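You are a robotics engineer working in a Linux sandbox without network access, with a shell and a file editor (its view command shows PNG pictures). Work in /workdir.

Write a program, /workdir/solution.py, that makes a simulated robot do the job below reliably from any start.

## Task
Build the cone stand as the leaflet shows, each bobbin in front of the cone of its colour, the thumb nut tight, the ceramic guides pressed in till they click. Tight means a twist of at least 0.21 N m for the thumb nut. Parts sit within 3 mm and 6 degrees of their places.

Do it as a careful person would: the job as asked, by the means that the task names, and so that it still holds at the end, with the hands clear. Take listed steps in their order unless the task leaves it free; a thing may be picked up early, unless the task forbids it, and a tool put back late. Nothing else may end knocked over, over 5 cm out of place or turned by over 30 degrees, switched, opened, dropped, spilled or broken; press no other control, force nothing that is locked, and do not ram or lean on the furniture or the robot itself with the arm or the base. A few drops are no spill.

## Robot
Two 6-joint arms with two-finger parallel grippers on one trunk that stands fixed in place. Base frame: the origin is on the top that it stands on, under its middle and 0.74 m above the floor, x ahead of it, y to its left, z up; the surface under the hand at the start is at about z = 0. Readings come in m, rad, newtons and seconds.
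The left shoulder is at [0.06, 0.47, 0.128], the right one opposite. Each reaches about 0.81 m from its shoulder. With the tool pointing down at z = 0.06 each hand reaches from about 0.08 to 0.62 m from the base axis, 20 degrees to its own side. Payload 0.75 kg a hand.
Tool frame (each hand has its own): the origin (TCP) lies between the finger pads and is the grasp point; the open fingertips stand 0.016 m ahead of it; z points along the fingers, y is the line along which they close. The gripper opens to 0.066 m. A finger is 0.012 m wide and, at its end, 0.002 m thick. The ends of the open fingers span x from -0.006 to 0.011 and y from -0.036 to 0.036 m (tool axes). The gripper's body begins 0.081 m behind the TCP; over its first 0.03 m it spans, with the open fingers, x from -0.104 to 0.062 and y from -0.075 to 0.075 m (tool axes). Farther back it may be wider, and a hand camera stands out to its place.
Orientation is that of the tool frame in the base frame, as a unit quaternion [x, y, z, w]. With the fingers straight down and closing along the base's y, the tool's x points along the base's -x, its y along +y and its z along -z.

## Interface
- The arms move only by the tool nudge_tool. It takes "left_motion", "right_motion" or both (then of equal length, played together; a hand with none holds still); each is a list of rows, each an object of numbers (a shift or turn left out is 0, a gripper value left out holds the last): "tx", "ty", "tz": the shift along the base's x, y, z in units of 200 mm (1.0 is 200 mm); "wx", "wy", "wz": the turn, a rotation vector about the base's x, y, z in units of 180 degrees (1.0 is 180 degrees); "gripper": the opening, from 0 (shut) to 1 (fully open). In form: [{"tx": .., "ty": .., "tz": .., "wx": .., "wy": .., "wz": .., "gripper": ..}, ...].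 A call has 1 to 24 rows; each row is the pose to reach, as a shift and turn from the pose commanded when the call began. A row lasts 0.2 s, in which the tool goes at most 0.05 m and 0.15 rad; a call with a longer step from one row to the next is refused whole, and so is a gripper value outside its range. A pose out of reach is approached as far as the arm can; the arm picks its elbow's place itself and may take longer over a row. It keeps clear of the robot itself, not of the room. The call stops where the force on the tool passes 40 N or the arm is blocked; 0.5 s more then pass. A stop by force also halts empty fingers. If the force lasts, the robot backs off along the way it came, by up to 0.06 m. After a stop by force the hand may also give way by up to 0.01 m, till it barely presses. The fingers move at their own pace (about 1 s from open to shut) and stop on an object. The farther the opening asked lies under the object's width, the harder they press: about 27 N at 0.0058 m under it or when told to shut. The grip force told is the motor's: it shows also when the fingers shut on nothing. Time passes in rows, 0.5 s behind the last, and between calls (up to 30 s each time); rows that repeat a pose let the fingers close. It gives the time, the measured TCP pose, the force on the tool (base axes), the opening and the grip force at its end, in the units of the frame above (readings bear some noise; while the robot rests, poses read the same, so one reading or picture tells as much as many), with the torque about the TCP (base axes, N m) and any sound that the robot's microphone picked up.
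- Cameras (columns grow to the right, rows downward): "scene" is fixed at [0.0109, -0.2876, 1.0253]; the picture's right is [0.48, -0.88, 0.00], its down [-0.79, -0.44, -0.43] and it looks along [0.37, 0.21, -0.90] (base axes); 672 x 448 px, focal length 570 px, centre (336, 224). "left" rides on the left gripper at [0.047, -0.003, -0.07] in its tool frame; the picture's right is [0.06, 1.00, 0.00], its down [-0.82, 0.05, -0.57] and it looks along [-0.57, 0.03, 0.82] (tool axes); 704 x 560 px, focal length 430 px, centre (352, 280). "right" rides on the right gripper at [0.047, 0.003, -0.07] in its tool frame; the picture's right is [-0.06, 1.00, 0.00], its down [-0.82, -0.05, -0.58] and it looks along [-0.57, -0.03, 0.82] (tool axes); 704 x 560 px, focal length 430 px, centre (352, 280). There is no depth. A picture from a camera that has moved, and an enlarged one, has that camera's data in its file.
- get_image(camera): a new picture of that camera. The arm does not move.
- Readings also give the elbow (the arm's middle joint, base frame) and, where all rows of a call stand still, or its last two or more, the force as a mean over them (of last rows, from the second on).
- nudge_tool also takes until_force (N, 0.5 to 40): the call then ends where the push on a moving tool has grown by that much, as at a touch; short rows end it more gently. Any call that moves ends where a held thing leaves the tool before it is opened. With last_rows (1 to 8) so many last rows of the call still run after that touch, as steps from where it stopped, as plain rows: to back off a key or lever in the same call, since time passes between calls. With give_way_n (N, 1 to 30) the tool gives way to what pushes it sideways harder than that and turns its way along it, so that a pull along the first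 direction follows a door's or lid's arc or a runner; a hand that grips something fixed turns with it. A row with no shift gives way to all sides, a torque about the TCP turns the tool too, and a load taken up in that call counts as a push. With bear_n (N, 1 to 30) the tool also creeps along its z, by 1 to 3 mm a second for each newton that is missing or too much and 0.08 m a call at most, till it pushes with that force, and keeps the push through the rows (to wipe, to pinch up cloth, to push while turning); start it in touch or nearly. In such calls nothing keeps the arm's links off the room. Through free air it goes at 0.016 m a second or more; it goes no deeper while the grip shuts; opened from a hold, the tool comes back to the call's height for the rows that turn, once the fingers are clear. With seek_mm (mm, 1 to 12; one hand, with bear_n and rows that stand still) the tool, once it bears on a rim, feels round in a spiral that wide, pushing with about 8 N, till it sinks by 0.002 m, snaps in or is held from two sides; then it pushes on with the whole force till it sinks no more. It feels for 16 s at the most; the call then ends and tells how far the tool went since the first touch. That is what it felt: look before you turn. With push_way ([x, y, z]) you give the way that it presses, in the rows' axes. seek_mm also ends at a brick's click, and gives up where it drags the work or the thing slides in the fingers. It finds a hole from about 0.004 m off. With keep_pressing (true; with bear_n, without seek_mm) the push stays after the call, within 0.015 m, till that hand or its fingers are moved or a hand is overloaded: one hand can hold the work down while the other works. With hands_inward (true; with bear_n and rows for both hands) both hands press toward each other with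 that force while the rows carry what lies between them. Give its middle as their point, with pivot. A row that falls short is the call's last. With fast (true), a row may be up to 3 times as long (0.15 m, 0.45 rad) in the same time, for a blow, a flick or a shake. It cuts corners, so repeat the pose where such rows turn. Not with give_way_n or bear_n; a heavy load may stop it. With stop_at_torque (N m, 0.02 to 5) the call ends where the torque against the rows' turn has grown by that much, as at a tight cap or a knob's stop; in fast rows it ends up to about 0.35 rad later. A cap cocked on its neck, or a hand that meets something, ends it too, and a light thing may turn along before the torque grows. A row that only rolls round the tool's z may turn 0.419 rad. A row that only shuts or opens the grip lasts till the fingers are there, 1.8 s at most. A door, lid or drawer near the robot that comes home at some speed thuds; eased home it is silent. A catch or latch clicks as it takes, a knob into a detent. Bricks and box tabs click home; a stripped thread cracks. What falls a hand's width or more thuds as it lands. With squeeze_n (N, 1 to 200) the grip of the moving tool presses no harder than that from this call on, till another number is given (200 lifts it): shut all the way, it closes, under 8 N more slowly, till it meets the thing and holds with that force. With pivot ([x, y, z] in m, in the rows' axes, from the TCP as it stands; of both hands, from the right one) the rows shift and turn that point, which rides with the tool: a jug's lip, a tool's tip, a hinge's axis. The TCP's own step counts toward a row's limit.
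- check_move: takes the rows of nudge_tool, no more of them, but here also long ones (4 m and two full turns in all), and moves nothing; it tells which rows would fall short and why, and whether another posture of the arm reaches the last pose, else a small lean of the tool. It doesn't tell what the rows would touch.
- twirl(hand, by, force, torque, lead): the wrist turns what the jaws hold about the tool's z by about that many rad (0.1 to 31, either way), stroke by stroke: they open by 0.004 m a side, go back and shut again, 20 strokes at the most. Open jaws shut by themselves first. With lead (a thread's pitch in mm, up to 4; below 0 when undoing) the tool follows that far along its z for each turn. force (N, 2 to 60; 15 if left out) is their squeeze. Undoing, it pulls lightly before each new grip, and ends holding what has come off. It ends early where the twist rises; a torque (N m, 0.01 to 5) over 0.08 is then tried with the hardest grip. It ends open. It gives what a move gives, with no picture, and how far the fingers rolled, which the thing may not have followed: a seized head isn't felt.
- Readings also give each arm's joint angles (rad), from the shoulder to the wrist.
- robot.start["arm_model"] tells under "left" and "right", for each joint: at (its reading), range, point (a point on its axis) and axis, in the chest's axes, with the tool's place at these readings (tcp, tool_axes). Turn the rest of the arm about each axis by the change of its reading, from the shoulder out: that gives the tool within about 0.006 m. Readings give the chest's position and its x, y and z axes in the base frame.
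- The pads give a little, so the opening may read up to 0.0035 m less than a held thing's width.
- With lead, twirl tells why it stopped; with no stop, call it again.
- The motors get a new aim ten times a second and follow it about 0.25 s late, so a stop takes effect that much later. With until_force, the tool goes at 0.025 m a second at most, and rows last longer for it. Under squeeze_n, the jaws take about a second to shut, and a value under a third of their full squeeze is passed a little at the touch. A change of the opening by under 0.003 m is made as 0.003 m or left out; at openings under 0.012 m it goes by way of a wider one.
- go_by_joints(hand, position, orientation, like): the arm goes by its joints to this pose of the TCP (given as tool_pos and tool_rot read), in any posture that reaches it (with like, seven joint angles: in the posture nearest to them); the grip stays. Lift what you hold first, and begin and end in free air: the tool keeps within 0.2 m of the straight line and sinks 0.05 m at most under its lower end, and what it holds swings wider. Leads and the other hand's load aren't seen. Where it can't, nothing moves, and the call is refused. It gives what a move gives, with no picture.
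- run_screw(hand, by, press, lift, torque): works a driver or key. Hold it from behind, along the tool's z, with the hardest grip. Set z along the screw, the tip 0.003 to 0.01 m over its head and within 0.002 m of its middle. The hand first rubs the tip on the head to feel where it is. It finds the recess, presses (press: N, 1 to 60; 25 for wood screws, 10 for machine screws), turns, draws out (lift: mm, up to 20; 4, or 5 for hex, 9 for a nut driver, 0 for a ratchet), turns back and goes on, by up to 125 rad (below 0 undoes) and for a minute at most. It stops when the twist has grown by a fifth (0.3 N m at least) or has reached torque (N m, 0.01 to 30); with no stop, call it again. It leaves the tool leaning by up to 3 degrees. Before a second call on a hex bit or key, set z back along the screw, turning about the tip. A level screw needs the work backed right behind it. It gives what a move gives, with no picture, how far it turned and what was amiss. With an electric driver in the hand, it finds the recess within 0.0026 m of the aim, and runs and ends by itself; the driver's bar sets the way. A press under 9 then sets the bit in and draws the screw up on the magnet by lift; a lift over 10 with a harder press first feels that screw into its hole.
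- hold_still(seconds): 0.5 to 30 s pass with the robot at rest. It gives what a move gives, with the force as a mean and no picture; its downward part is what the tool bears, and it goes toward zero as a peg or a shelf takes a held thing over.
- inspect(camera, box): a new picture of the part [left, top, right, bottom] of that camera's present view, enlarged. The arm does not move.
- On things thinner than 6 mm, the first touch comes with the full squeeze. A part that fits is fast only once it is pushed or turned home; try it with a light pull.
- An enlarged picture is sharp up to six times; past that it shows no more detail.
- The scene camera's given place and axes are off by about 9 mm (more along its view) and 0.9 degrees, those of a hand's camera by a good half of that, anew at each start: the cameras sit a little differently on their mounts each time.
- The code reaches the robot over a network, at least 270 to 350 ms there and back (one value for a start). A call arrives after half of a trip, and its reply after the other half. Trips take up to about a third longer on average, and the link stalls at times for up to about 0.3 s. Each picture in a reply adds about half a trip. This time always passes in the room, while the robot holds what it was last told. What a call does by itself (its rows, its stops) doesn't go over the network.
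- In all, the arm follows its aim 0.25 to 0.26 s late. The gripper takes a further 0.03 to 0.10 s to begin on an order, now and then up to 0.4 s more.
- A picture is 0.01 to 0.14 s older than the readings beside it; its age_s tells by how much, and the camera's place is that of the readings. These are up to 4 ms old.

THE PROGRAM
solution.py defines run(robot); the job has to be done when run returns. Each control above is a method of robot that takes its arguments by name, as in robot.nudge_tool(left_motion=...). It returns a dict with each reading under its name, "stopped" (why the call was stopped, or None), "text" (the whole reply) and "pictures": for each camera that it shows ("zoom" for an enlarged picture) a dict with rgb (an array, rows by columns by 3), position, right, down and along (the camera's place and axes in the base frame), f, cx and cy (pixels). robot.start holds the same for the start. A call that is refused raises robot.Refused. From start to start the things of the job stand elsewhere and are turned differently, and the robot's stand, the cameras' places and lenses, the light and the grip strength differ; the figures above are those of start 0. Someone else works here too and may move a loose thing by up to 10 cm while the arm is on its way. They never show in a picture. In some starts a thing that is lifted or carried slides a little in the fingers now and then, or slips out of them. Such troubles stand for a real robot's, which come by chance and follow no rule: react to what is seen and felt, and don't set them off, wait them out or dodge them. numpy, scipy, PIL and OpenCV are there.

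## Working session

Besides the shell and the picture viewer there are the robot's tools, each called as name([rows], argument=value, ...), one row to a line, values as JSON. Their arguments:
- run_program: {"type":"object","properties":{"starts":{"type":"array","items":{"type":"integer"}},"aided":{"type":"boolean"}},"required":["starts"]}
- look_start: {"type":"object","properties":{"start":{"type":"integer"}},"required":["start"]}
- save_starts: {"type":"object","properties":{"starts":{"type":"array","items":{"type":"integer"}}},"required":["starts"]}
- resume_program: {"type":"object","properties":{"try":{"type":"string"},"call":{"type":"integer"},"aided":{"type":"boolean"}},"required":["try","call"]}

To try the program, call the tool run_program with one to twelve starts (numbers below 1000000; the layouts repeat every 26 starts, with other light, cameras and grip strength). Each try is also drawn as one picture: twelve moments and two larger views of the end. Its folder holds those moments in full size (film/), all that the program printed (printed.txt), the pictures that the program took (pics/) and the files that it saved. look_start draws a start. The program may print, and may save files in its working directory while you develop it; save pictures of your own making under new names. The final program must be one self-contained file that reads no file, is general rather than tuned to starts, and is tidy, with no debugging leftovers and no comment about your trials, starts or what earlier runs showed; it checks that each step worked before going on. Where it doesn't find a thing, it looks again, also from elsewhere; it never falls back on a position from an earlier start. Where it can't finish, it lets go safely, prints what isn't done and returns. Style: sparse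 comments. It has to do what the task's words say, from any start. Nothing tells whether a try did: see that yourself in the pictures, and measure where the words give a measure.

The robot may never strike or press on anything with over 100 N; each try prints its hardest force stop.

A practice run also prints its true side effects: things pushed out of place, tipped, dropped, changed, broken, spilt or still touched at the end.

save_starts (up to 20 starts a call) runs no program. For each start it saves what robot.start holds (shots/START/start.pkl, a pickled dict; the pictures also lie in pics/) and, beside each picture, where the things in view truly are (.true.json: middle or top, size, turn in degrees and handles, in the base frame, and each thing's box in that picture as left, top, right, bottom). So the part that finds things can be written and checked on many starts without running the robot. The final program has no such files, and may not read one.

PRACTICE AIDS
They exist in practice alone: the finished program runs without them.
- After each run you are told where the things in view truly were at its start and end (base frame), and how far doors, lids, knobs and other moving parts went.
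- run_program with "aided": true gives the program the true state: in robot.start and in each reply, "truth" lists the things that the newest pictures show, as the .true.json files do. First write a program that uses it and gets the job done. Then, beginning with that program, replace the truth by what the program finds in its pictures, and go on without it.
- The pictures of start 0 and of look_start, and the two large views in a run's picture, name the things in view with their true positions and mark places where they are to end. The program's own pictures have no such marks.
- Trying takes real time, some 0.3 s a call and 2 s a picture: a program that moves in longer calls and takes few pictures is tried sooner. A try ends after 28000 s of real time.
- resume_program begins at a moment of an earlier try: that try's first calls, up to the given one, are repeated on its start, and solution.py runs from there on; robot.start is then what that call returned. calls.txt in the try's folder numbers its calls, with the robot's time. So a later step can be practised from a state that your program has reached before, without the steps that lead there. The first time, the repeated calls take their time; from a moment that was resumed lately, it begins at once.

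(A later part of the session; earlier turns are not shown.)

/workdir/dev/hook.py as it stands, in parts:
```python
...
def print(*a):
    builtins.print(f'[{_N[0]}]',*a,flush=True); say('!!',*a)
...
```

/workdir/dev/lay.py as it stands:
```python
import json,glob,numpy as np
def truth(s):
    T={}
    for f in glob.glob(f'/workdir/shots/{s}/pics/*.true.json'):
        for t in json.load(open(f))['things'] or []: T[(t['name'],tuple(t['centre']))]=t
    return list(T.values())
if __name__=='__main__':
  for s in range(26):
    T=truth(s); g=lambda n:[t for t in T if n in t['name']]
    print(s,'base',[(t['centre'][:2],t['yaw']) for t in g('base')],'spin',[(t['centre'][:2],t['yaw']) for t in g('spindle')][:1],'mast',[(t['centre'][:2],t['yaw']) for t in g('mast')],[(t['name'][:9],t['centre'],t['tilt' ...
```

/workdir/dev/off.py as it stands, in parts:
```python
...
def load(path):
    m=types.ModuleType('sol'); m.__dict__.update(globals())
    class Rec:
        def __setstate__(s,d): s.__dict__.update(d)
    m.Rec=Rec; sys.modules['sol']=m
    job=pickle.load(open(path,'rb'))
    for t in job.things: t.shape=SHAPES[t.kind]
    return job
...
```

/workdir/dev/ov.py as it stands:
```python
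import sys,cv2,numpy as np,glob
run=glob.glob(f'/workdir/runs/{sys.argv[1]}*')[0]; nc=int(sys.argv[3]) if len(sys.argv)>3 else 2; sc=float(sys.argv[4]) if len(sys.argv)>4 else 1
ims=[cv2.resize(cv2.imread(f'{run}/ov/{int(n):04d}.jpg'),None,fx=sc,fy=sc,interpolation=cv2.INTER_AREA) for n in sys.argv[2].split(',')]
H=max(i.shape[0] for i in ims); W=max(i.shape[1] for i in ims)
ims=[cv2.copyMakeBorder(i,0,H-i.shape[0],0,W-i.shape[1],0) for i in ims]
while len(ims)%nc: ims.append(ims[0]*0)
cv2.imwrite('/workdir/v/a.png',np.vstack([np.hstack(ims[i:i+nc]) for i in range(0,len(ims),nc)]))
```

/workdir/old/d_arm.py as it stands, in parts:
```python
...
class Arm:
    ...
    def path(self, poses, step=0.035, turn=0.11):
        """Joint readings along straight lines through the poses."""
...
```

```bash
cd /workdir; sed -n '1,/checkpoint spindle1/p' runs/024_start42/log.txt | cut -c1-150 | grep -v -E 'go miss|trials' | head -120
```

```text
  [7] track 0.92 z1.3 0.0s 
  [7] FOUND base [320. -81.  21.] tilt 0 olive
  [9] track 0.52 z3.6 0.2s base52
  [9] FOUND right tray [ 346. -338.   20.] tilt 0 wood
  [11] track 0.80 z2.7 0.6s base59 righ86 bobb71 mast81 guid84 wash76 nut68 MISS bobbin 0.04 MISS guide 0.15 MISS guide 0.16
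  [12] FOUND bobbin [ 337. -351.   11.] tilt 0 blue
  [13] FOUND guide [ 319. -310.   18.] tilt 90 white
  [14] FOUND guide [ 341. -238.   18.] tilt 0 white
  [16] track 0.73 z2.7 0.5s base45 righ86 bobb71 guid84 wash71 nut63 guid64 MISS bobbin 0.38 MISS guide 0.36
  [17] FOUND bobbin [ 336. -351.   12.] tilt 0 blue
  [18] FOUND guide [ 318. -310.   18.] tilt 90 white
  [21] track 0.52 z2.1 0.2s base52
  [21] FOUND left tray [328. 196.  16.] tilt 0 wood
  [23] track 0.84 z5.2 0.6s left88 spin78 spin71 dish82 dish72 felt84 felt85 cone85 cone82 MISS base 0.26 MISS holder 0.20 MISS holder 0.04
  [26] track 0.83 z3.6 0.7s left80 spin74 dish82 dish79 felt85 felt85 cone84 cone86 MISS base 0.07 MISS holder 0.05 MISS holder 0.06
  [27] FOUND holder [261. 356.  22.] tilt 23 white
  [28] FOUND holder [241. 266.  27.] tilt 0 white
  [30] track 0.83 z1.9 0.6s left88 spin73 spin74 dish82 dish79 felt85 felt81 cone83 cone85 MISS base 0.15
== checkpoint base call 30 cpu 142 16:42:51
  [33] track 0.64 z4.9 0.6s base70 righ47 nut49 MISS left tray -0.03 MISS guide 0.32 MISS spindle 0.19 MISS felt -0.07 MISS cone 0.19 MISS cone 0.15
  [34] FOUND guide [ 338. -235.   21.] tilt 0 white
  [35] FOUND spindle [414. 130.  53.] tilt 0 steel
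  [37] track 0.77 z3.3 0.2s base77
  40 grip 28.6
  47 grip 43.9
  [49] track 0.77 z1.2 0.3s base77 MISS left tray 0.09 MISS spindle 0.11
  [51] track 0.70 z1.9 0.7s base73 righ49 guid56 guid75 MISS left tray 0.06 MISS nut 0.28 MISS spindle 0.20 MISS spindle 0.23 MISS dish -0.02 MISS dis
  [51] FOUND left tray [340. 218.  16.] tilt 0 wood
base [212.5  -50.35  -1.21] -157.66 0.58
== checkpoint bobbin0 call 51 cpu 178 16:44:28
  [53] track 0.80 z3.3 0.4s righ87 bobb67 mast79 guid82 wash65 MISS bobbin 0.37 MISS guide 0.37
  [54] FOUND bobbin [ 336. -348.   13.] tilt 0 blue
  [55] FOUND guide [ 317. -309.   17.] tilt 90 white
plan bobbin right Seat tilt 15 take 64 at [ 354. -419.   15.] 3.2s
  [57] track 0.69 z3.6 0.4s left45 righ83 bobb67 guid66 wash71 nut57 MISS bobbin 0.22
  [60] track 0.71 z1.7 0.2s left52 righ79 bobb70 guid71 wash73 nut58
  62 grip 24.5
  [66] track 0.70 z2.8 0.2s base67 left65 bobb65 spin75 dish58 dish53 felt81 felt74 cone70 cone80
  [68] track 0.70 z1.3 0.3s base68 left68 bobb62 spin78 dish56 dish56 felt76 felt75 cone73 cone76
    off [ 0.3 -0.8 23.2] tilt 0.2
    off [ 0.3  0.8 19.9] tilt 0.1
    off [-0.1  0.6 20.5] tilt 0.2
    off [-1.1 -1.4 14.5] tilt 0.6
  [74] recheck moved bobbin [ 0.64  0.05 -0.67] [-0.41  3.69  0.12] score 0.74
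  [74] track 0.71 z1.4 0.3s base60 left71 bobb63 spin77 dish60 dish59 felt78 felt76 cone68 cone74
    off [-0.7  1.  16.7] tilt 0.6
    off [ 0.2 -0.2 18.4] tilt 0.2
    off [-1.7 -1.2 15.3] tilt 0.8
  [79] recheck moved bobbin [ 0.66 -0.01 -1.  ] [0.09 4.72 0.39] score 0.65
  [79] track 0.69 z1.1 0.2s base63 left69 bobb55 spin80 dish56 dish60 felt76 felt72 cone71 cone79
    off [-1.5 -0.9 22.7] tilt 0.4
    off [ 0.6  0.7 19.8] tilt 0.1
    off [ 0.4  1.  20.8] tilt 0.3
    off [ 0.1  2.1 19.6] tilt 0.4
    off [ 0.2 -0.9 10.3] tilt 0.1
  [85] track 0.71 z1.7 0.3s base61 left68 bobb57 spin80 dish58 dish63 felt69 felt72 cone68 cone82
    off [ 0.1 -0.6  9.9] tilt 0.3
    off [ 0.1 -0.6  9.9] tilt 0.3
  [87] track 0.72 z1.5 0.3s base60 left66 bobb61 spin82 dish62 dish63 felt71 felt68 cone72 cone78
    off [-0.1 -0.7  2.3] tilt 0.4
  [89] track 0.71 z1.3 0.3s base57 left62 bobb57 spin82 dish58 dish60 felt74 felt75 cone75 cone71
    off [-0.6 -0.1 -0. ] tilt 0.2
  90 grip 32.3
  [92] track 0.73 z2.0 0.3s base68 left73 bobb71 spin74 dish57 dish63 felt74 felt68 cone74 cone72
    off [-0.3 -0.1 -0.1] tilt 0.5
== checkpoint bobbin1 call 92 cpu 230 16:46:54
  [94] track 0.79 z3.1 0.4s righ86 bobb72 mast85 guid83 wash69 nut62 MISS guide 0.22 MISS guide 0.12
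  [95] FOUND guide [ 318. -307.   18.] tilt 90 white
plan bobbin right Seat tilt -0 take 10 at [ 335. -348.   13.] 0.5s
  [97] track 0.79 z2.3 0.1s righ86 bobb73 wash76 guid70
  [100] track 0.78 z1.4 0.2s righ84 bobb71 wash77 guid75
  103 grip 24.1
  [106] track 0.70 z3.2 0.2s base66 left70 bobb68 bobb58 felt79 felt71
  [108] track 0.69 z1.0 0.2s base62 left63 bobb70 bobb58 felt80
    off [ 0.3 -0.7 22.7] tilt 0.0
    off [ 0.3 -0.7  9. ] tilt 0.1
  [111] track 0.71 z0.9 0.2s base72 left48 bobb65 felt73
    off [ 0.1 -0.2  9.1] tilt 0.1
    off [ 0.1 -0.2  9.1] tilt 0.1
  [113] track 0.68 z1.3 0.2s base65 left49 bobb61 felt58
    off [-0.1 -0.2 -0.9] tilt 0.2
  114 grip 32.0
  [116] track 0.68 z1.5 0.2s base62 left66 bobb71 felt76
    off [ 0.  -0.1 -1. ] tilt 0.3
== checkpoint spindle0 call 116 cpu 278 16:48:36
  [119] track 0.68 z1.5 0.7s  MISS base 0.12 MISS left tray 0.06 MISS bobbin -0.10 MISS spindle 0.06 MISS spindle 0.09 MISS dish 0.02 MISS dish 0.05 M
  [119] FOUND left tray [318. 196.  16.] tilt 0 wood
  [120] FOUND spindle [296. 108.  61.] tilt 0 steel
  [121] FOUND spindle [374.  88.  61.] tilt 0 steel
  [122] FOUND dish [317. 191.  15.] tilt 180 black
  [123] FOUND dish [340. 278.  15.] tilt 180 black
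  [124] FOUND cone [400. 170.  50.] tilt 1 brown
  [125] FOUND cone [422. 257.  51.] tilt 0 blue
plan spindle left Seat tilt 15 take -56 at [296. 108.  61.] 0.1s
  [127] track 0.85 z2.4 0.5s left90 spin76 spin73 cone82 MISS base 0.10 MISS right tray 0.20 MISS bobbin -0.10
  [127] track 0.85 z0.5 0.6s left90 spin77 spin73 cone83 MISS base 0.10 MISS right tray 0.20 MISS bobbin -0.13
!! the base does not show where it should be; trying again
  128 grip 30.3
  [131] track 0.82 z1.1 0.8s left88 spin75 spin65 dish82 dish70 felt80 cone87 cone82 MISS base 0.12 MISS bobbin 0.25 MISS bobbin -0.14
plan spindle left Seat tilt 15 take -60 at [295. 108.  61.] 0.1s
  [133] track 0.86 z1.6 0.7s left89 spin82 spin77 cone86 MISS base 0.10 MISS right tray 0.12 MISS bobbin 0.28 MISS bobbin -0.12
  [133] track 0.87 z0.4 0.5s left89 spin82 spin77 cone87 MISS base 0.10 MISS right tray 0.11 MISS bobbin 0.27 MISS bobbin -0.12
!! the base does not show where it should be; trying again
  134 grip 30.3
  [137] track 0.83 z1.0 0.7s left88 spin77 spin70 dish82 dish70 felt82 cone87 cone80 MISS base 0.11 MISS bobbin 0.27 MISS bobbin -0.14
plan spindle left Seat tilt 15 take -59 at [295. 108.  61.] 0.2s
  [139] track 0.87 z1.4 0.4s left91 spin78 spin85 cone87 MISS base 0.10 MISS right tray 0.12 MISS bobbin -0.11
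  [139] track 0.87 z0.4 0.5s left91 spin78 spin85 cone88 MISS base 0.10 MISS right tray 0.12 MISS bobbin -0.12
!! the base does not show where it should be; trying again
  140 grip 30.3
  [143] track 0.83 z0.8 0.7s left89 spin77 spin69 dish81 dish71 felt83 cone88 cone81 MISS base 0.11 MISS bobbin 0.26 MISS bobbin -0.13
plan spindle left Seat tilt 15 take -58 at [295. 108.  61.] 0.2s
  [145] track 0.87 z1.1 0.5s left90 spin80 spin80 cone89 MISS base 0.10 MISS right tray 0.14 MISS bobbin -0.12
  [145] track 0.87 z0.3 0.5s left91 spin80 spin81 cone89 MISS base 0.10 MISS right tray 0.13 MISS bobbin -0.13
!! the base does not show where it should be; trying again
  146 grip 30.3
  [149] track 0.83 z0.9 0.5s left88 spin80 spin67 dish81 dish71 felt82 cone87 cone84 MISS base 0.10 MISS bobbin 0.30 MISS bobbin -0.14
plan spindle left Seat tilt 15 take -54 at [295. 108.  61.] 0.2s
  [151] track 0.85 z0.9 0.4s left90 spin79 spin74 cone86 MISS base 0.10 MISS bobbin -0.11
  [151] track 0.85 z0.3 0.5s left90 spin78 spin74 cone86 MISS base 0.10 MISS bobbin -0.13
```

```bash
cd /workdir; python3 dev/ov.py 024_start42 7,9,11,21,23,33 3 0.75; grep -E 'trials (base|left|right)' runs/024_start42/log.txt | head -5
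```

```text
   [7] trials base r0.17 5.5s [(0.72, 0), (0.47, 0), (0.21, 0), (0.2, 0)]
   [9] trials right tray r0.17 1.4s [(0.73, 0), (0.73, 0)]
   [21] trials left tray r0.17 1.3s [(0.68, 0), (0.38, 0), (0.19, 0)]
   [51] trials left tray r0.12 2.0s [(0.75, 0), (0.61, 0), (0.45, 0), (0.21, 0)]
   [119] trials left tray r0.12 1.5s [(0.86, 0), (0.46, 0)]
```

View /workdir/v/a.png

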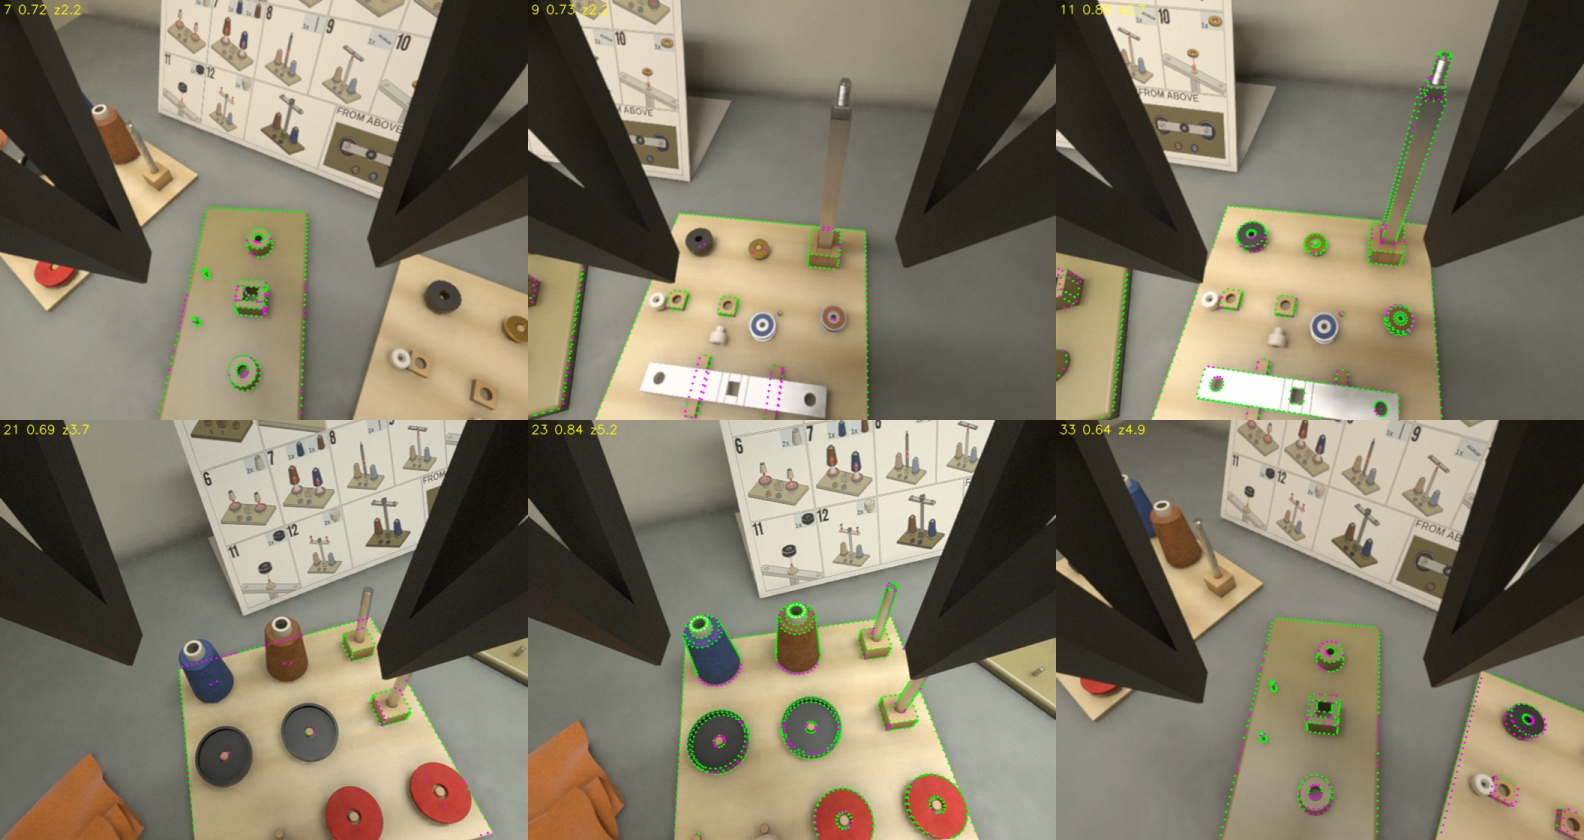

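```bash
cd /workdir; sed -n '/checkpoint felt0/,/thud/p' runs/024_start28/log.txt | cut -c1-170 | head -50; echo; sed -n '/checkpoint spindle1/,/checkpoint dish0/p' runs/024_start42/log.txt | cut -c1-140 | grep -v trials| head -50
```

```text
== checkpoint felt0 call 211 cpu 82 16:45:15
  [213] track 0.85 z1.9 0.4s base58 left87 righ85 felt88 felt85 hold68
plan felt left Seat tilt 15 take -108 at [274. 132.  20.] 1.5s
  [215] track 0.77 z3.3 0.3s base75 left86 righ74 bobb44 guid71 spin52 spin70 dish64 dish67 felt91
      216 go miss [-1.8  2.1 -0.1] [ 0.1  0.2 -0. ] F [-1.  1.  1.] 63.8
      217 go miss [ 0.3 -0.3 -0.5] [-0.1 -0.   0. ] F [-0.  1.  1.] 63.8
  [218] track 0.79 z1.2 0.7s base76 left85 righ77 guid74 guid57 spin76 spin70 dish61 dish67 felt87 MISS bobbin 0.28
      219 go miss [ 0.2 -1.2  0.4] [-0.1 -0.1 -0.1] F [ 2. -2.  1.] 63.8
      220 go miss [ 0.2 -0.1  1. ] [-0.1 -0.1  0.1] F [ 1. -3. -2.] 63.8
  221 grip 42.0
  [224] track 0.82 z3.2 0.3s base73 righ88 bobb75 bobb80 guid84 spin82 dish85 dish83 felt79
      225 go miss [-0.5 -1.3 -7.1] [ 0.4  0.3 -0. ] F [  1. -11.   2.] 42.0
  [226] track 0.80 z1.0 0.2s base75 righ88 bobb71 bobb75 guid83 spin63 dish86 dish79 felt74
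      227 go miss [-0.1 -1.3  0.2] [-0.1  0.1 -0. ] F [ 2. -8.  1.] 42.0
    off [ 0.7 -1.1 89.3] tilt 0.1
      228 go miss [-0.2  0.   0.1] [ 0.   0.1 -0. ] F [ 1. -8.  1.] 42.0
    off [-0.2 -0.1 87.2] tilt 0.1
      229 go miss [ 0.8  1.1 -0.9] [ 0.2 -0.1  0. ] F [ 1. -4.  2.] 42.0
    off [ 0.   1.5 75.2] tilt 0.2
  [230] recheck moved felt [-0.79 -0.01 -3.68] [0.77 9.53 0.25] score 0.80
  [230] track 0.78 z2.3 0.3s base71 righ84 bobb70 bobb79 guid85 spin64 dish83 dish71 felt80
    off [-1.7  2.  79. ] tilt 9.4
    off [-1.7  2.  79. ] tilt 9.4
      231 go miss [ 1.3  1.6 -2.4] [0.4 0.2 0.2] F [-0.  2. -0.] 41.7
  [232] track 0.67 z2.3 0.5s base63 righ57 bobb62 guid69 felt59 MISS spindle 0.27 MISS dish 0.38
    off [-1.   1.7  7.4] tilt 0.1
  233 grip 43.7
  [235] recheck moved felt [ 1.7   0.19 23.02] [-1.96  0.35 -2.47] score 0.58
  [235] track 0.62 z1.8 0.8s base63 righ58 bobb58 guid69 felt49 MISS bobbin 0.33 MISS spindle 0.26 MISS dish -0.02
    off [ 2.2  0.1 23.3] tilt 2.2
!! the felt sits 23 mm and 2 degrees off its place; trying again
  236 grip 44.5
  [239] track 0.79 z1.3 1.2s righ87 mast63 guid87 wash48 nut78 guid68 guid67 spin48 dish78 MISS bobbin -0.08 MISS bobbin -0.02 MISS spindle -0.09 MISS dish -0.05 MISS fel
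   [239] trials felt r0.04 0.1s []
   [239] trials felt r0.13 0.6s [(0.15, 0), (0.15, 0), (0.1, 3), (0.0, 7)]
   [239] trials base r0.12 4.7s [(0.32, 0), (0.26, 0), (0.27, 0), (0.27, 0)]
   [239] trials felt r0.04 0.1s []
   [239] trials felt r0.13 0.8s [(0.15, 0), (0.15, 0), (0.1, 3), (0.0, 7)]
  [241] track 0.66 z0.9 0.7s base48 righ86 bobb84 guid76 guid67 spin84 dish89 MISS bobbin 0.13 MISS spindle -0.05 MISS dish 0.02 MISS felt -0.03
   [241] trials felt r0.04 0.1s []
   [241] trials felt r0.13 1.2s [(0.18, 0), (0.17, 18), (0.15, 0), (0.12, 8)]
  [243] track 0.79 z1.1 1.0s righ89 bobb67 mast62 guid85 nut75 guid69 guid62 dish49 MISS bobbin 0.00 MISS spindle 0.24 MISS dish 0.06 MISS base 0.26 MISS washer 0.40
   [243] trials felt r0.12 0.4s [(0.13, 0), (-0.01, 0)]
  [245] track 0.76 z0.6 1.1s righ92 bobb58 mast46 guid87 wash48 nut80 guid70 guid61 MISS bobbin -0.03 MISS spindle 0.32 MISS dish 0.02 MISS base 0.36
   [245] trials felt r0.12 0.8s [(0.22, 0), (0.19, 0), (0.14, 6), (0.12, 5)]
!! >> nudge_tool None thud, thud

== checkpoint spindle1 call 177 cpu 342 16:51:06
  [179] track 0.82 z2.1 0.3s base73 left86 spin68 cone88 cone71
plan spindle left Seat tilt 23 take -48 at [374.  88.  60.] 1.5s
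  [181] track 0.83 z1.1 0.2s left91 spin79 MISS right tray 0.08 MISS guide 0.26
      182 go miss [-0.4  0.4  1.4] [-0.   0.2 -0. ] F [ 2. -2.  3.] 23.8
  [183] track 0.81 z1.0 0.2s left88 spin76 MISS right tray 0.12 MISS guide 0.34
      184 go miss [ 0.2  0.  -0.7] [ 0.   0.  -0.1] F [ 1. -2.  2.] 23.8
  185 grip 8.8
!! >> nudge_tool stopped in row 5 (left hand): the held thing left the tool; the commanded p None
!! the spindle slipped in the fingers; trying again
  187 grip 0.0
  188 grip 18.0
  [191] track 0.87 z1.5 0.2s base77 left85 cone90 cone76
  [192] FOUND spindle [373.  89.  61.] tilt 0 steel
plan spindle left Seat tilt 23 take -45 at [373.  89.  61.] 1.4s
  [194] track 0.77 z0.6 0.2s left92 spin77 MISS right tray 0.00
      195 go miss [-0.2 -0.4 -0.7] [ 0.1  0.  -0.1] F [-2.  1. -1.] 24.5
  [196] track 0.85 z1.0 0.3s left93 spin78 cone79 MISS right tray 0.02
      197 go miss [-0.6  0.2  0.8] [-0.1  0.2 -0.2] F [-1. -0.  2.] 24.5
  198 grip 8.8
!! no free way for the left hand; trying again
  200 grip 8.8
!! there is no place to lay the spindle down; trying again
  202 grip 8.8
!! no free way for the left hand; trying again
  204 grip 8.8
!! there is no place to lay the spindle down; trying again
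  206 grip 8.8
!! no free way for the left hand; trying again
  208 grip 8.8
!! there is no place to lay the spindle down; trying again
  210 grip 8.8
  [213] track 0.88 z1.8 0.1s base82 spin90
      214 go miss [-0.5  1.6 -7.8] [ 1.   0.4 -0.1] F [-0.  2. -3.] 8.8
  [215] track 0.84 z0.8 0.1s base77 spin88
      216 go miss [-1.6  0.  -2.9] [-0.   0.3 -0.2] F [ 2. -7. -2.] 8.8
    off [ 1.9 -0.6 21. ] tilt 0.3
      217 go miss [ 0.2  0.8 -0. ] [ 0.1  0.1 -0.2] F [-1.  2. -4.] 8.8
    off [-0.3 -1.  21.9] tilt 0.2
      218 go miss [-0.2 -0.   1.1] [-0.1  0.3 -0.2] F [ 2. -4.  0.] 8.8
    off [ 0.7 -0.1 25. ] tilt 0.3
      219 go miss [-0.5 -1.6  6.4] [-0.6  0.3 -0.2] F [ 2. -4.  6.] 8.8
    off [ 1.8  2.2 17.4] tilt 0.7
      220 go miss [ 0.2 -0.6  2.7] [-0.2  0.1  0.1] F [ 4. -8.  1.] 8.8
  [221] track 0.87 z1.9 0.2s base84 spin87
      222 go miss [-0.3 -0.4  0.8] [-0.2  0.2 -0.1] F [  3. -10.   1.] 8.8
    off [ 0.8  0.5 24.7] tilt 0.3
      223 go miss [0.5 0.7 1. ] [ 0.2 -0.1 -0.1] F [-3.  8. -2.] 8.8
    off [-0.9 -0.8 22.8] tilt 0.2
      224 go miss [-0.1 -1.   1.2] [-0.3  0.2 -0. ] F [ 1. -2. -1.] 8.8
```

```bash
cd /workdir; python3 dev/ov.py 024_start28 226,230,232,235,239,241 3 0.75; grep -E '^ *(22[0-9]|23[0-9]|24[0-9])' runs/024_start28/calls.txt | cut -c1-120 | sed -n '8,18p'
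```

```text
227 443.5 s nudge_tool
228 445.0 s nudge_tool
229 446.9 s nudge_tool
230 447.3 s get_image
231 451.0 s nudge_tool
232 451.4 s get_image
233 458.5 s nudge_tool
234 460.2 s nudge_tool
235 460.6 s get_image
236 468.3 s nudge_tool
237 470.2 s nudge_tool
```

View /workdir/v/a.png

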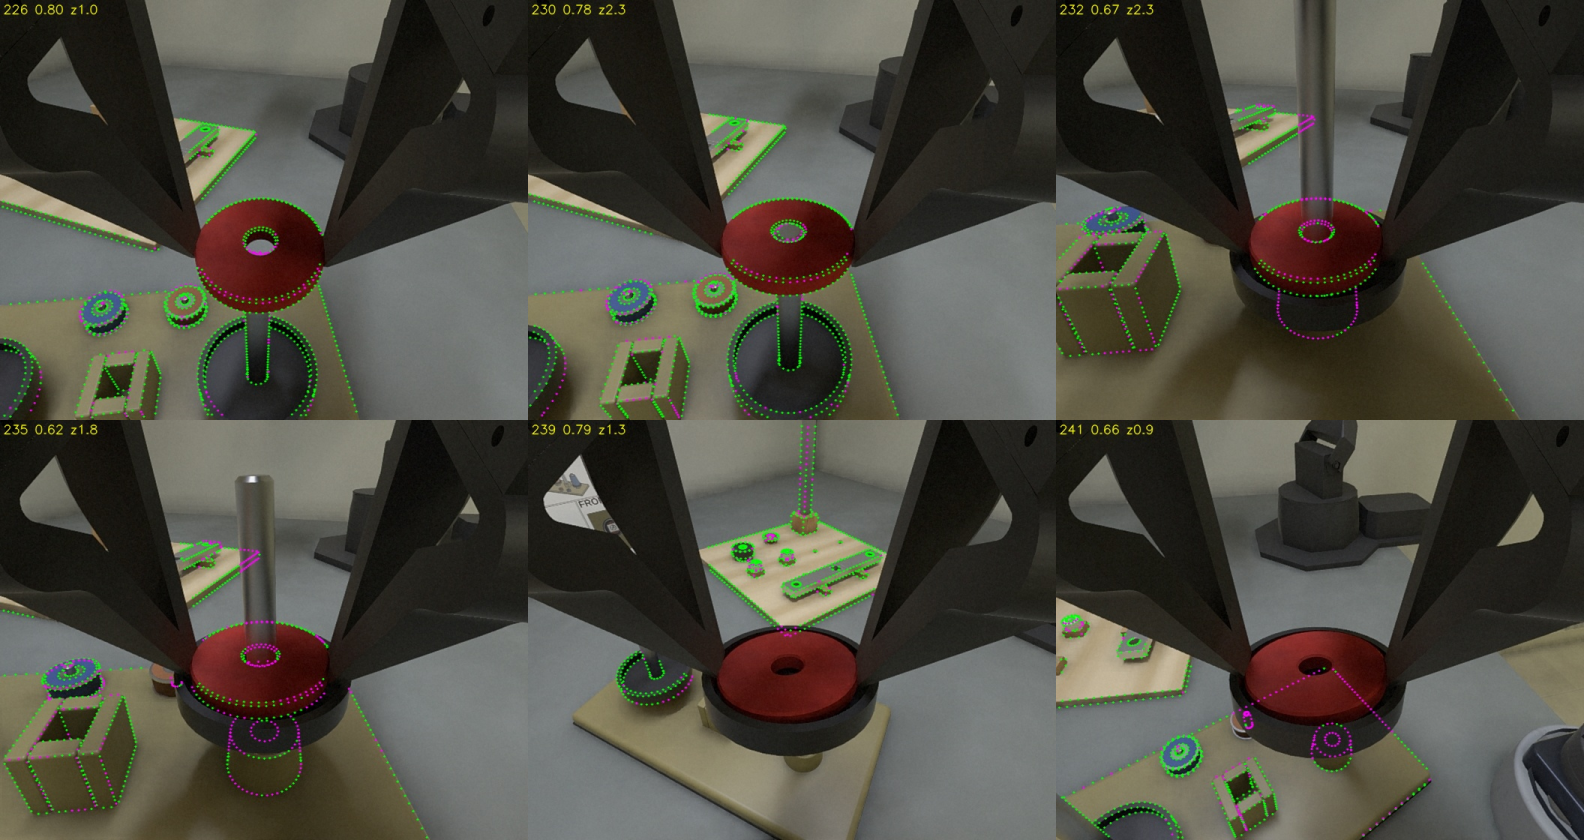

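```bash
cd /workdir; sed -n '/checkpoint guide0/,$p' runs/024_start50/log.txt | cut -c1-150 | grep -v -E 'trials|go miss' | head -90
```

```text
== checkpoint guide0 call 568 cpu 350 17:07:18
  [571] track 0.75 z2.4 0.2s righ82 guid58 guid62
plan guide right Seat tilt -0 take 36 at [ 371. -350.   17.] 0.1s
  [573] track 0.70 z2.4 0.2s righ73 guid60 guid72
  [575] track 0.70 z1.5 0.1s righ71 guid65 guid70
  579 grip 14.3
  [582] track 0.80 z2.4 0.5s base73 left85 bobb62 guid83 wash49 nut75 guid64 spin64 dish80 dish86 cone66 cone86
  [584] track 0.79 z1.4 0.4s base72 left84 guid78 wash41 nut73 guid66 spin66 dish80 dish86 cone64 cone85
    off [ 0.7 -0.2 13.3] tilt 0.1
    off [-0.  0.  2.] tilt 0.2
  [587] track 0.76 z1.9 0.6s base72 left82 guid63 nut70 guid49 spin61 dish82 dish82 cone84 MISS washer 0.21
    off [-0.1  0.3  2.2] tilt 0.2
    off [-0.1  0.3  2.2] tilt 0.2
  [589] track 0.66 z1.7 1.1s base41 left69 nut69 guid61 spin54 dish59 dish83 cone51 cone85 MISS washer 0.22 MISS guide arm 0.39 MISS bobbin -0.12 MISS
    off [-0.5  0.4  2.2] tilt 0.1
  [591] track 0.64 z2.0 0.9s base44 left70 nut49 guid61 spin51 dish56 dish82 cone84 MISS guide arm 0.39 MISS washer 0.17 MISS bobbin -0.11 MISS mast 0
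    off [-1.   0.1  1.2] tilt 0.1
  592 grip 21.6
  [594] track 0.81 z1.9 1.0s base73 left85 guid77 nut78 guid76 spin64 dish77 dish85 cone82 cone85 MISS washer 0.38
    off [-0.2  0.2  1.5] tilt 0.5
  [596] track 0.77 z1.7 0.4s base76 left88 bobb72 guid73 wash42 nut74 guid68 dish79 dish81 cone79 cone80
  597 grip 0.0
600 >> nudge_tool None snap
  [603] track 0.79 z1.5 0.5s base74 left86 bobb68 guid77 wash43 nut76 guid81 dish80 dish87 cone80 cone82
    off [-0.4  0.2  2. ] tilt 0.4
== checkpoint guide1 call 603 cpu 362 17:09:22
  [605] track 0.80 z1.5 0.2s righ85 guid53
plan guide right Seat tilt -38 take 9 at [ 355. -391.   17.] 2.4s
  [608] track 0.84 z1.9 0.2s righ86 guid76
  [610] track 0.83 z1.4 0.1s righ85 guid75
  612 grip 14.3
!! the guide cannot be set down as it is held; trying again
  614 grip 14.3
!! the guide cannot be set down as it is held; trying again
  616 grip 14.3
  [619] track 0.86 z2.4 0.1s base86 guid78
  622 grip 21.3
  [625] track 0.77 z1.5 0.6s base81 left80 righ73 dish69 cone52 MISS guide 0.40
  [626] FOUND guide [ 335. -216.    9.] tilt 90 white
plan guide right Seat tilt -38 take 32 at [ 335. -216.    9.] 2.7s
  [629] track 0.77 z2.7 0.1s base89 left71 guid71
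  [631] track 0.76 z1.9 0.2s base90 left60 guid69
  633 grip 14.3
!! the guide cannot be set down as it is held; trying again
  635 grip 14.3
!! the guide cannot be set down as it is held; trying again
  637 grip 14.3
  [640] track 0.73 z1.9 0.2s base87 left60 guid65 dish43
  643 grip 21.3
  [647] track 0.74 z3.3 0.4s base80 left79 righ80 guid56 dish77 cone46
!! no hand can get at the guide; trying again
  648 grip 65.5
  [651] track 0.69 z0.4 0.3s base75 righ72 guid56 dish68
!! no hand can get at the guide; trying again
  652 grip 65.5
  [655] track 0.70 z0.4 0.4s base77 righ73 guid57 dish70
!! no hand can get at the guide; trying again
  656 grip 65.5
  [659] track 0.70 z0.5 0.2s base78 righ72 guid60 dish70
!! no hand can get at the guide; trying again
  660 grip 65.5
!! Stopped: the guide could not be fitted
!! Not done: guide 2 is not fitted
```

```bash
cd /workdir; grep -E 'FOUND holder' runs/024_start31/log.txt | head -4; python3 dev/lay.py | sed -e 's/base.*mast \[[^]]*\][^]]*\]//' | cut -c1-200 | grep -v '\[\]$'; python3 - <<'E'
import cv2,numpy as np,glob
ims=[cv2.imread(glob.glob(f'/workdir/shots/{s}/pics/*scene.png')[0]) for s in (5,2,6,8)]
cv2.imwrite('/workdir/v/a.png',np.vstack([np.hstack(ims[:2]),np.hstack(ims[2:])]))
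E
```

```text
  [19] FOUND holder [277. 195.  28.] tilt 0 white
  [56] FOUND holder [455. 193.  15.] tilt 74 None
  [332] FOUND holder [467.  81.  12.] tilt 97 None
  [338] FOUND holder [500.  11.  12.] tilt 97 white
2  [('cone hold', [0.274, 0.391, 0.011], 97)]
5  [('cone hold', [0.507, 0.015, 0.011], 97)]
6  [('cone hold', [0.293, 0.371, 0.011], 97)]
8  [('cone hold', [0.262, 0.34, 0.011], 97)]
11  [('cone hold', [0.265, 0.28, 0.011], 97)]
16  [('cone hold', [0.268, 0.369, 0.022], 23)]
19  [('cone hold', [0.253, 0.334, 0.011], 97)]
22  [('cone hold', [0.203, 0.398, 0.011], 97)]
24  [('cone hold', [0.204, 0.243, 0.011], 97)]
```

View /workdir/v/a.png

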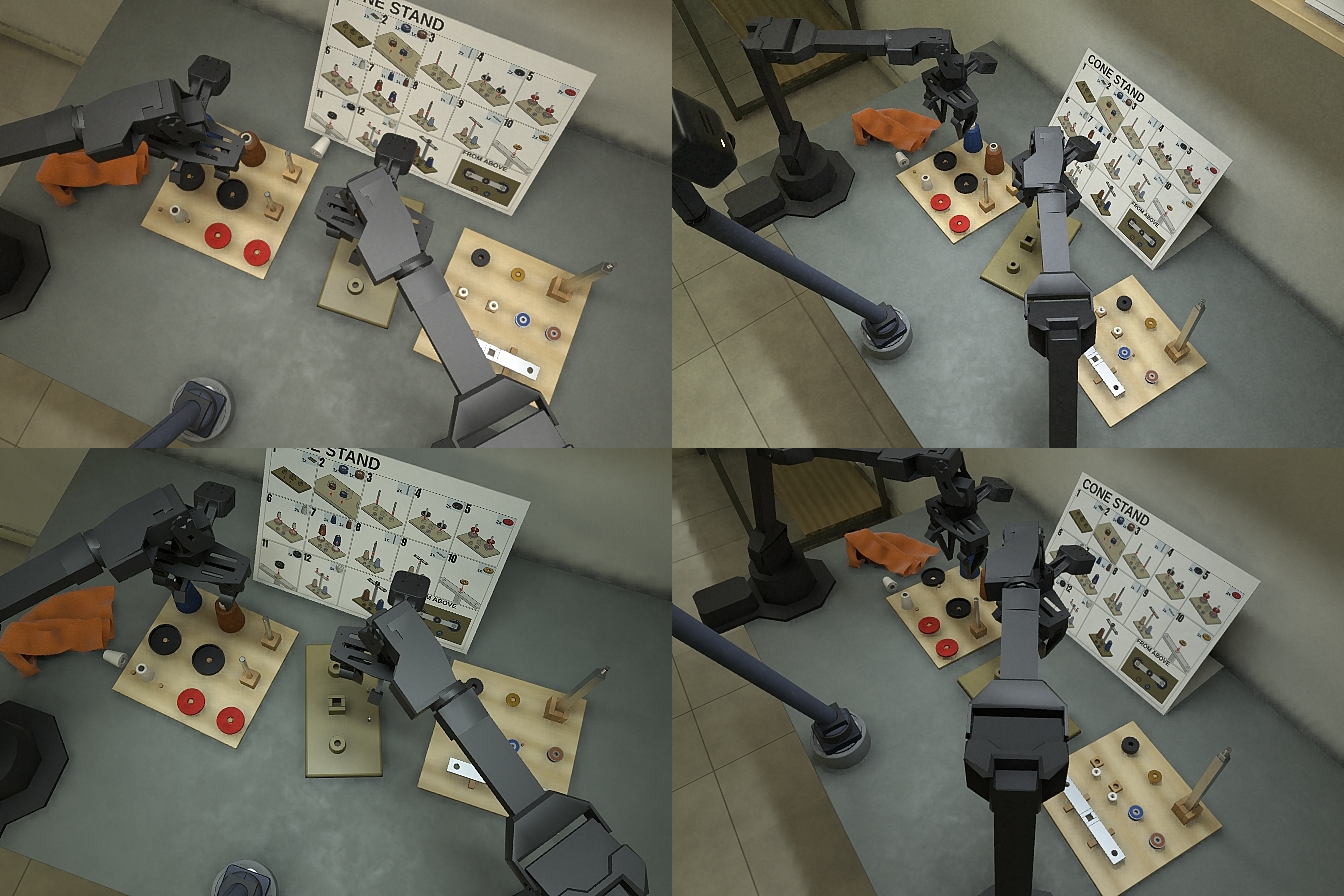

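```bash
cd /workdir; ls runs/024_start39/film | tail -5; python3 - <<'E'
import cv2
im=cv2.imread('/workdir/runs/024_start39/film.png'); print(im.shape)
h=im.shape[0]
cv2.imwrite('/workdir/v/a.png',im[int(h*.55):])
E
python3 - <<'E'
import pickle,numpy as np
st=pickle.load(open('/workdir/shots/0/start.pkl','rb')); print(np.round(st['arm_model']['left']['range'],2))
E
```

```text
07_587s.png
08_768s.png
09_904s.png
10_1060s.png
11_1200s.png
(1000, 1280, 3)
[[-3.05  3.05]
 [-1.82  1.22]
 [ 0.    0.  ]
 [ 0.03  3.11]
 [-3.05  3.05]
 [-1.83  2.2 ]
 [-3.05  3.05]]
```

View /workdir/v/a.png

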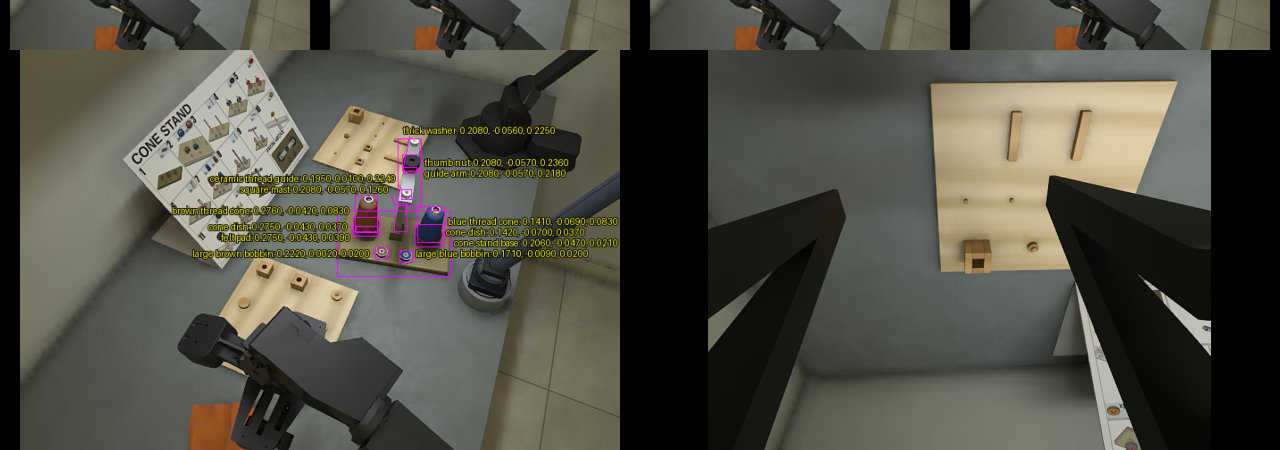

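```bash
cd /workdir; cp -r src src_024; python3 - <<'E'
import sys; sys.path.insert(0,'dev')
from lay import truth
import collections
c=collections.Counter()
for s in range(32):
    for n in {(t['name'],) for t in truth(s)}: c[n]+=1
print(c)
E
cat dev/data.py
```

```text
Counter({('brown thread cone',): 32, ('cone dish',): 32, ('large blue bobbin',): 32, ('large brown bobbin',): 32, ('blue thread cone',): 32, ('felt pad',): 32, ('square mast',): 32, ('thick washer',): 32, ('spindle',): 32, ('cone stand base',): 32, ('cone holder',): 32, ('guide arm',): 32, ('thumb nut',): 1})
exec(open('/workdir/dev/vis.py').read())
SET=(0,1,2,5,8,11,12,14,16,19,22,24)
def dataset(s,run='009'):
    d=pickle.load(open(f'/workdir/runs/{run}_start{s}/data.pkl','rb')); P=d['pics']
    st={**P[0]['read'],'text':'','pictures':{'left':P[0],'right':P[1]}}
    return st,P
def viewof(E,p):
    arm=getattr(E,p['cam']); arm.read({**p['read'],'text':''}); return arm,arm.hide_fingers(arm.view(p))
KIND={'cone stand base':'base','square mast':'mast','spindle':'spindle','cone dish':'dish','felt pad':'felt','cone holder':'holder','brown thread cone':'cone','blue thread cone':'cone','large brown bobbin':'bobbin','large blue bobbin':'bobbin','guide arm':'guide arm','thick washer':'washer','thumb nut':'nut'}
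```

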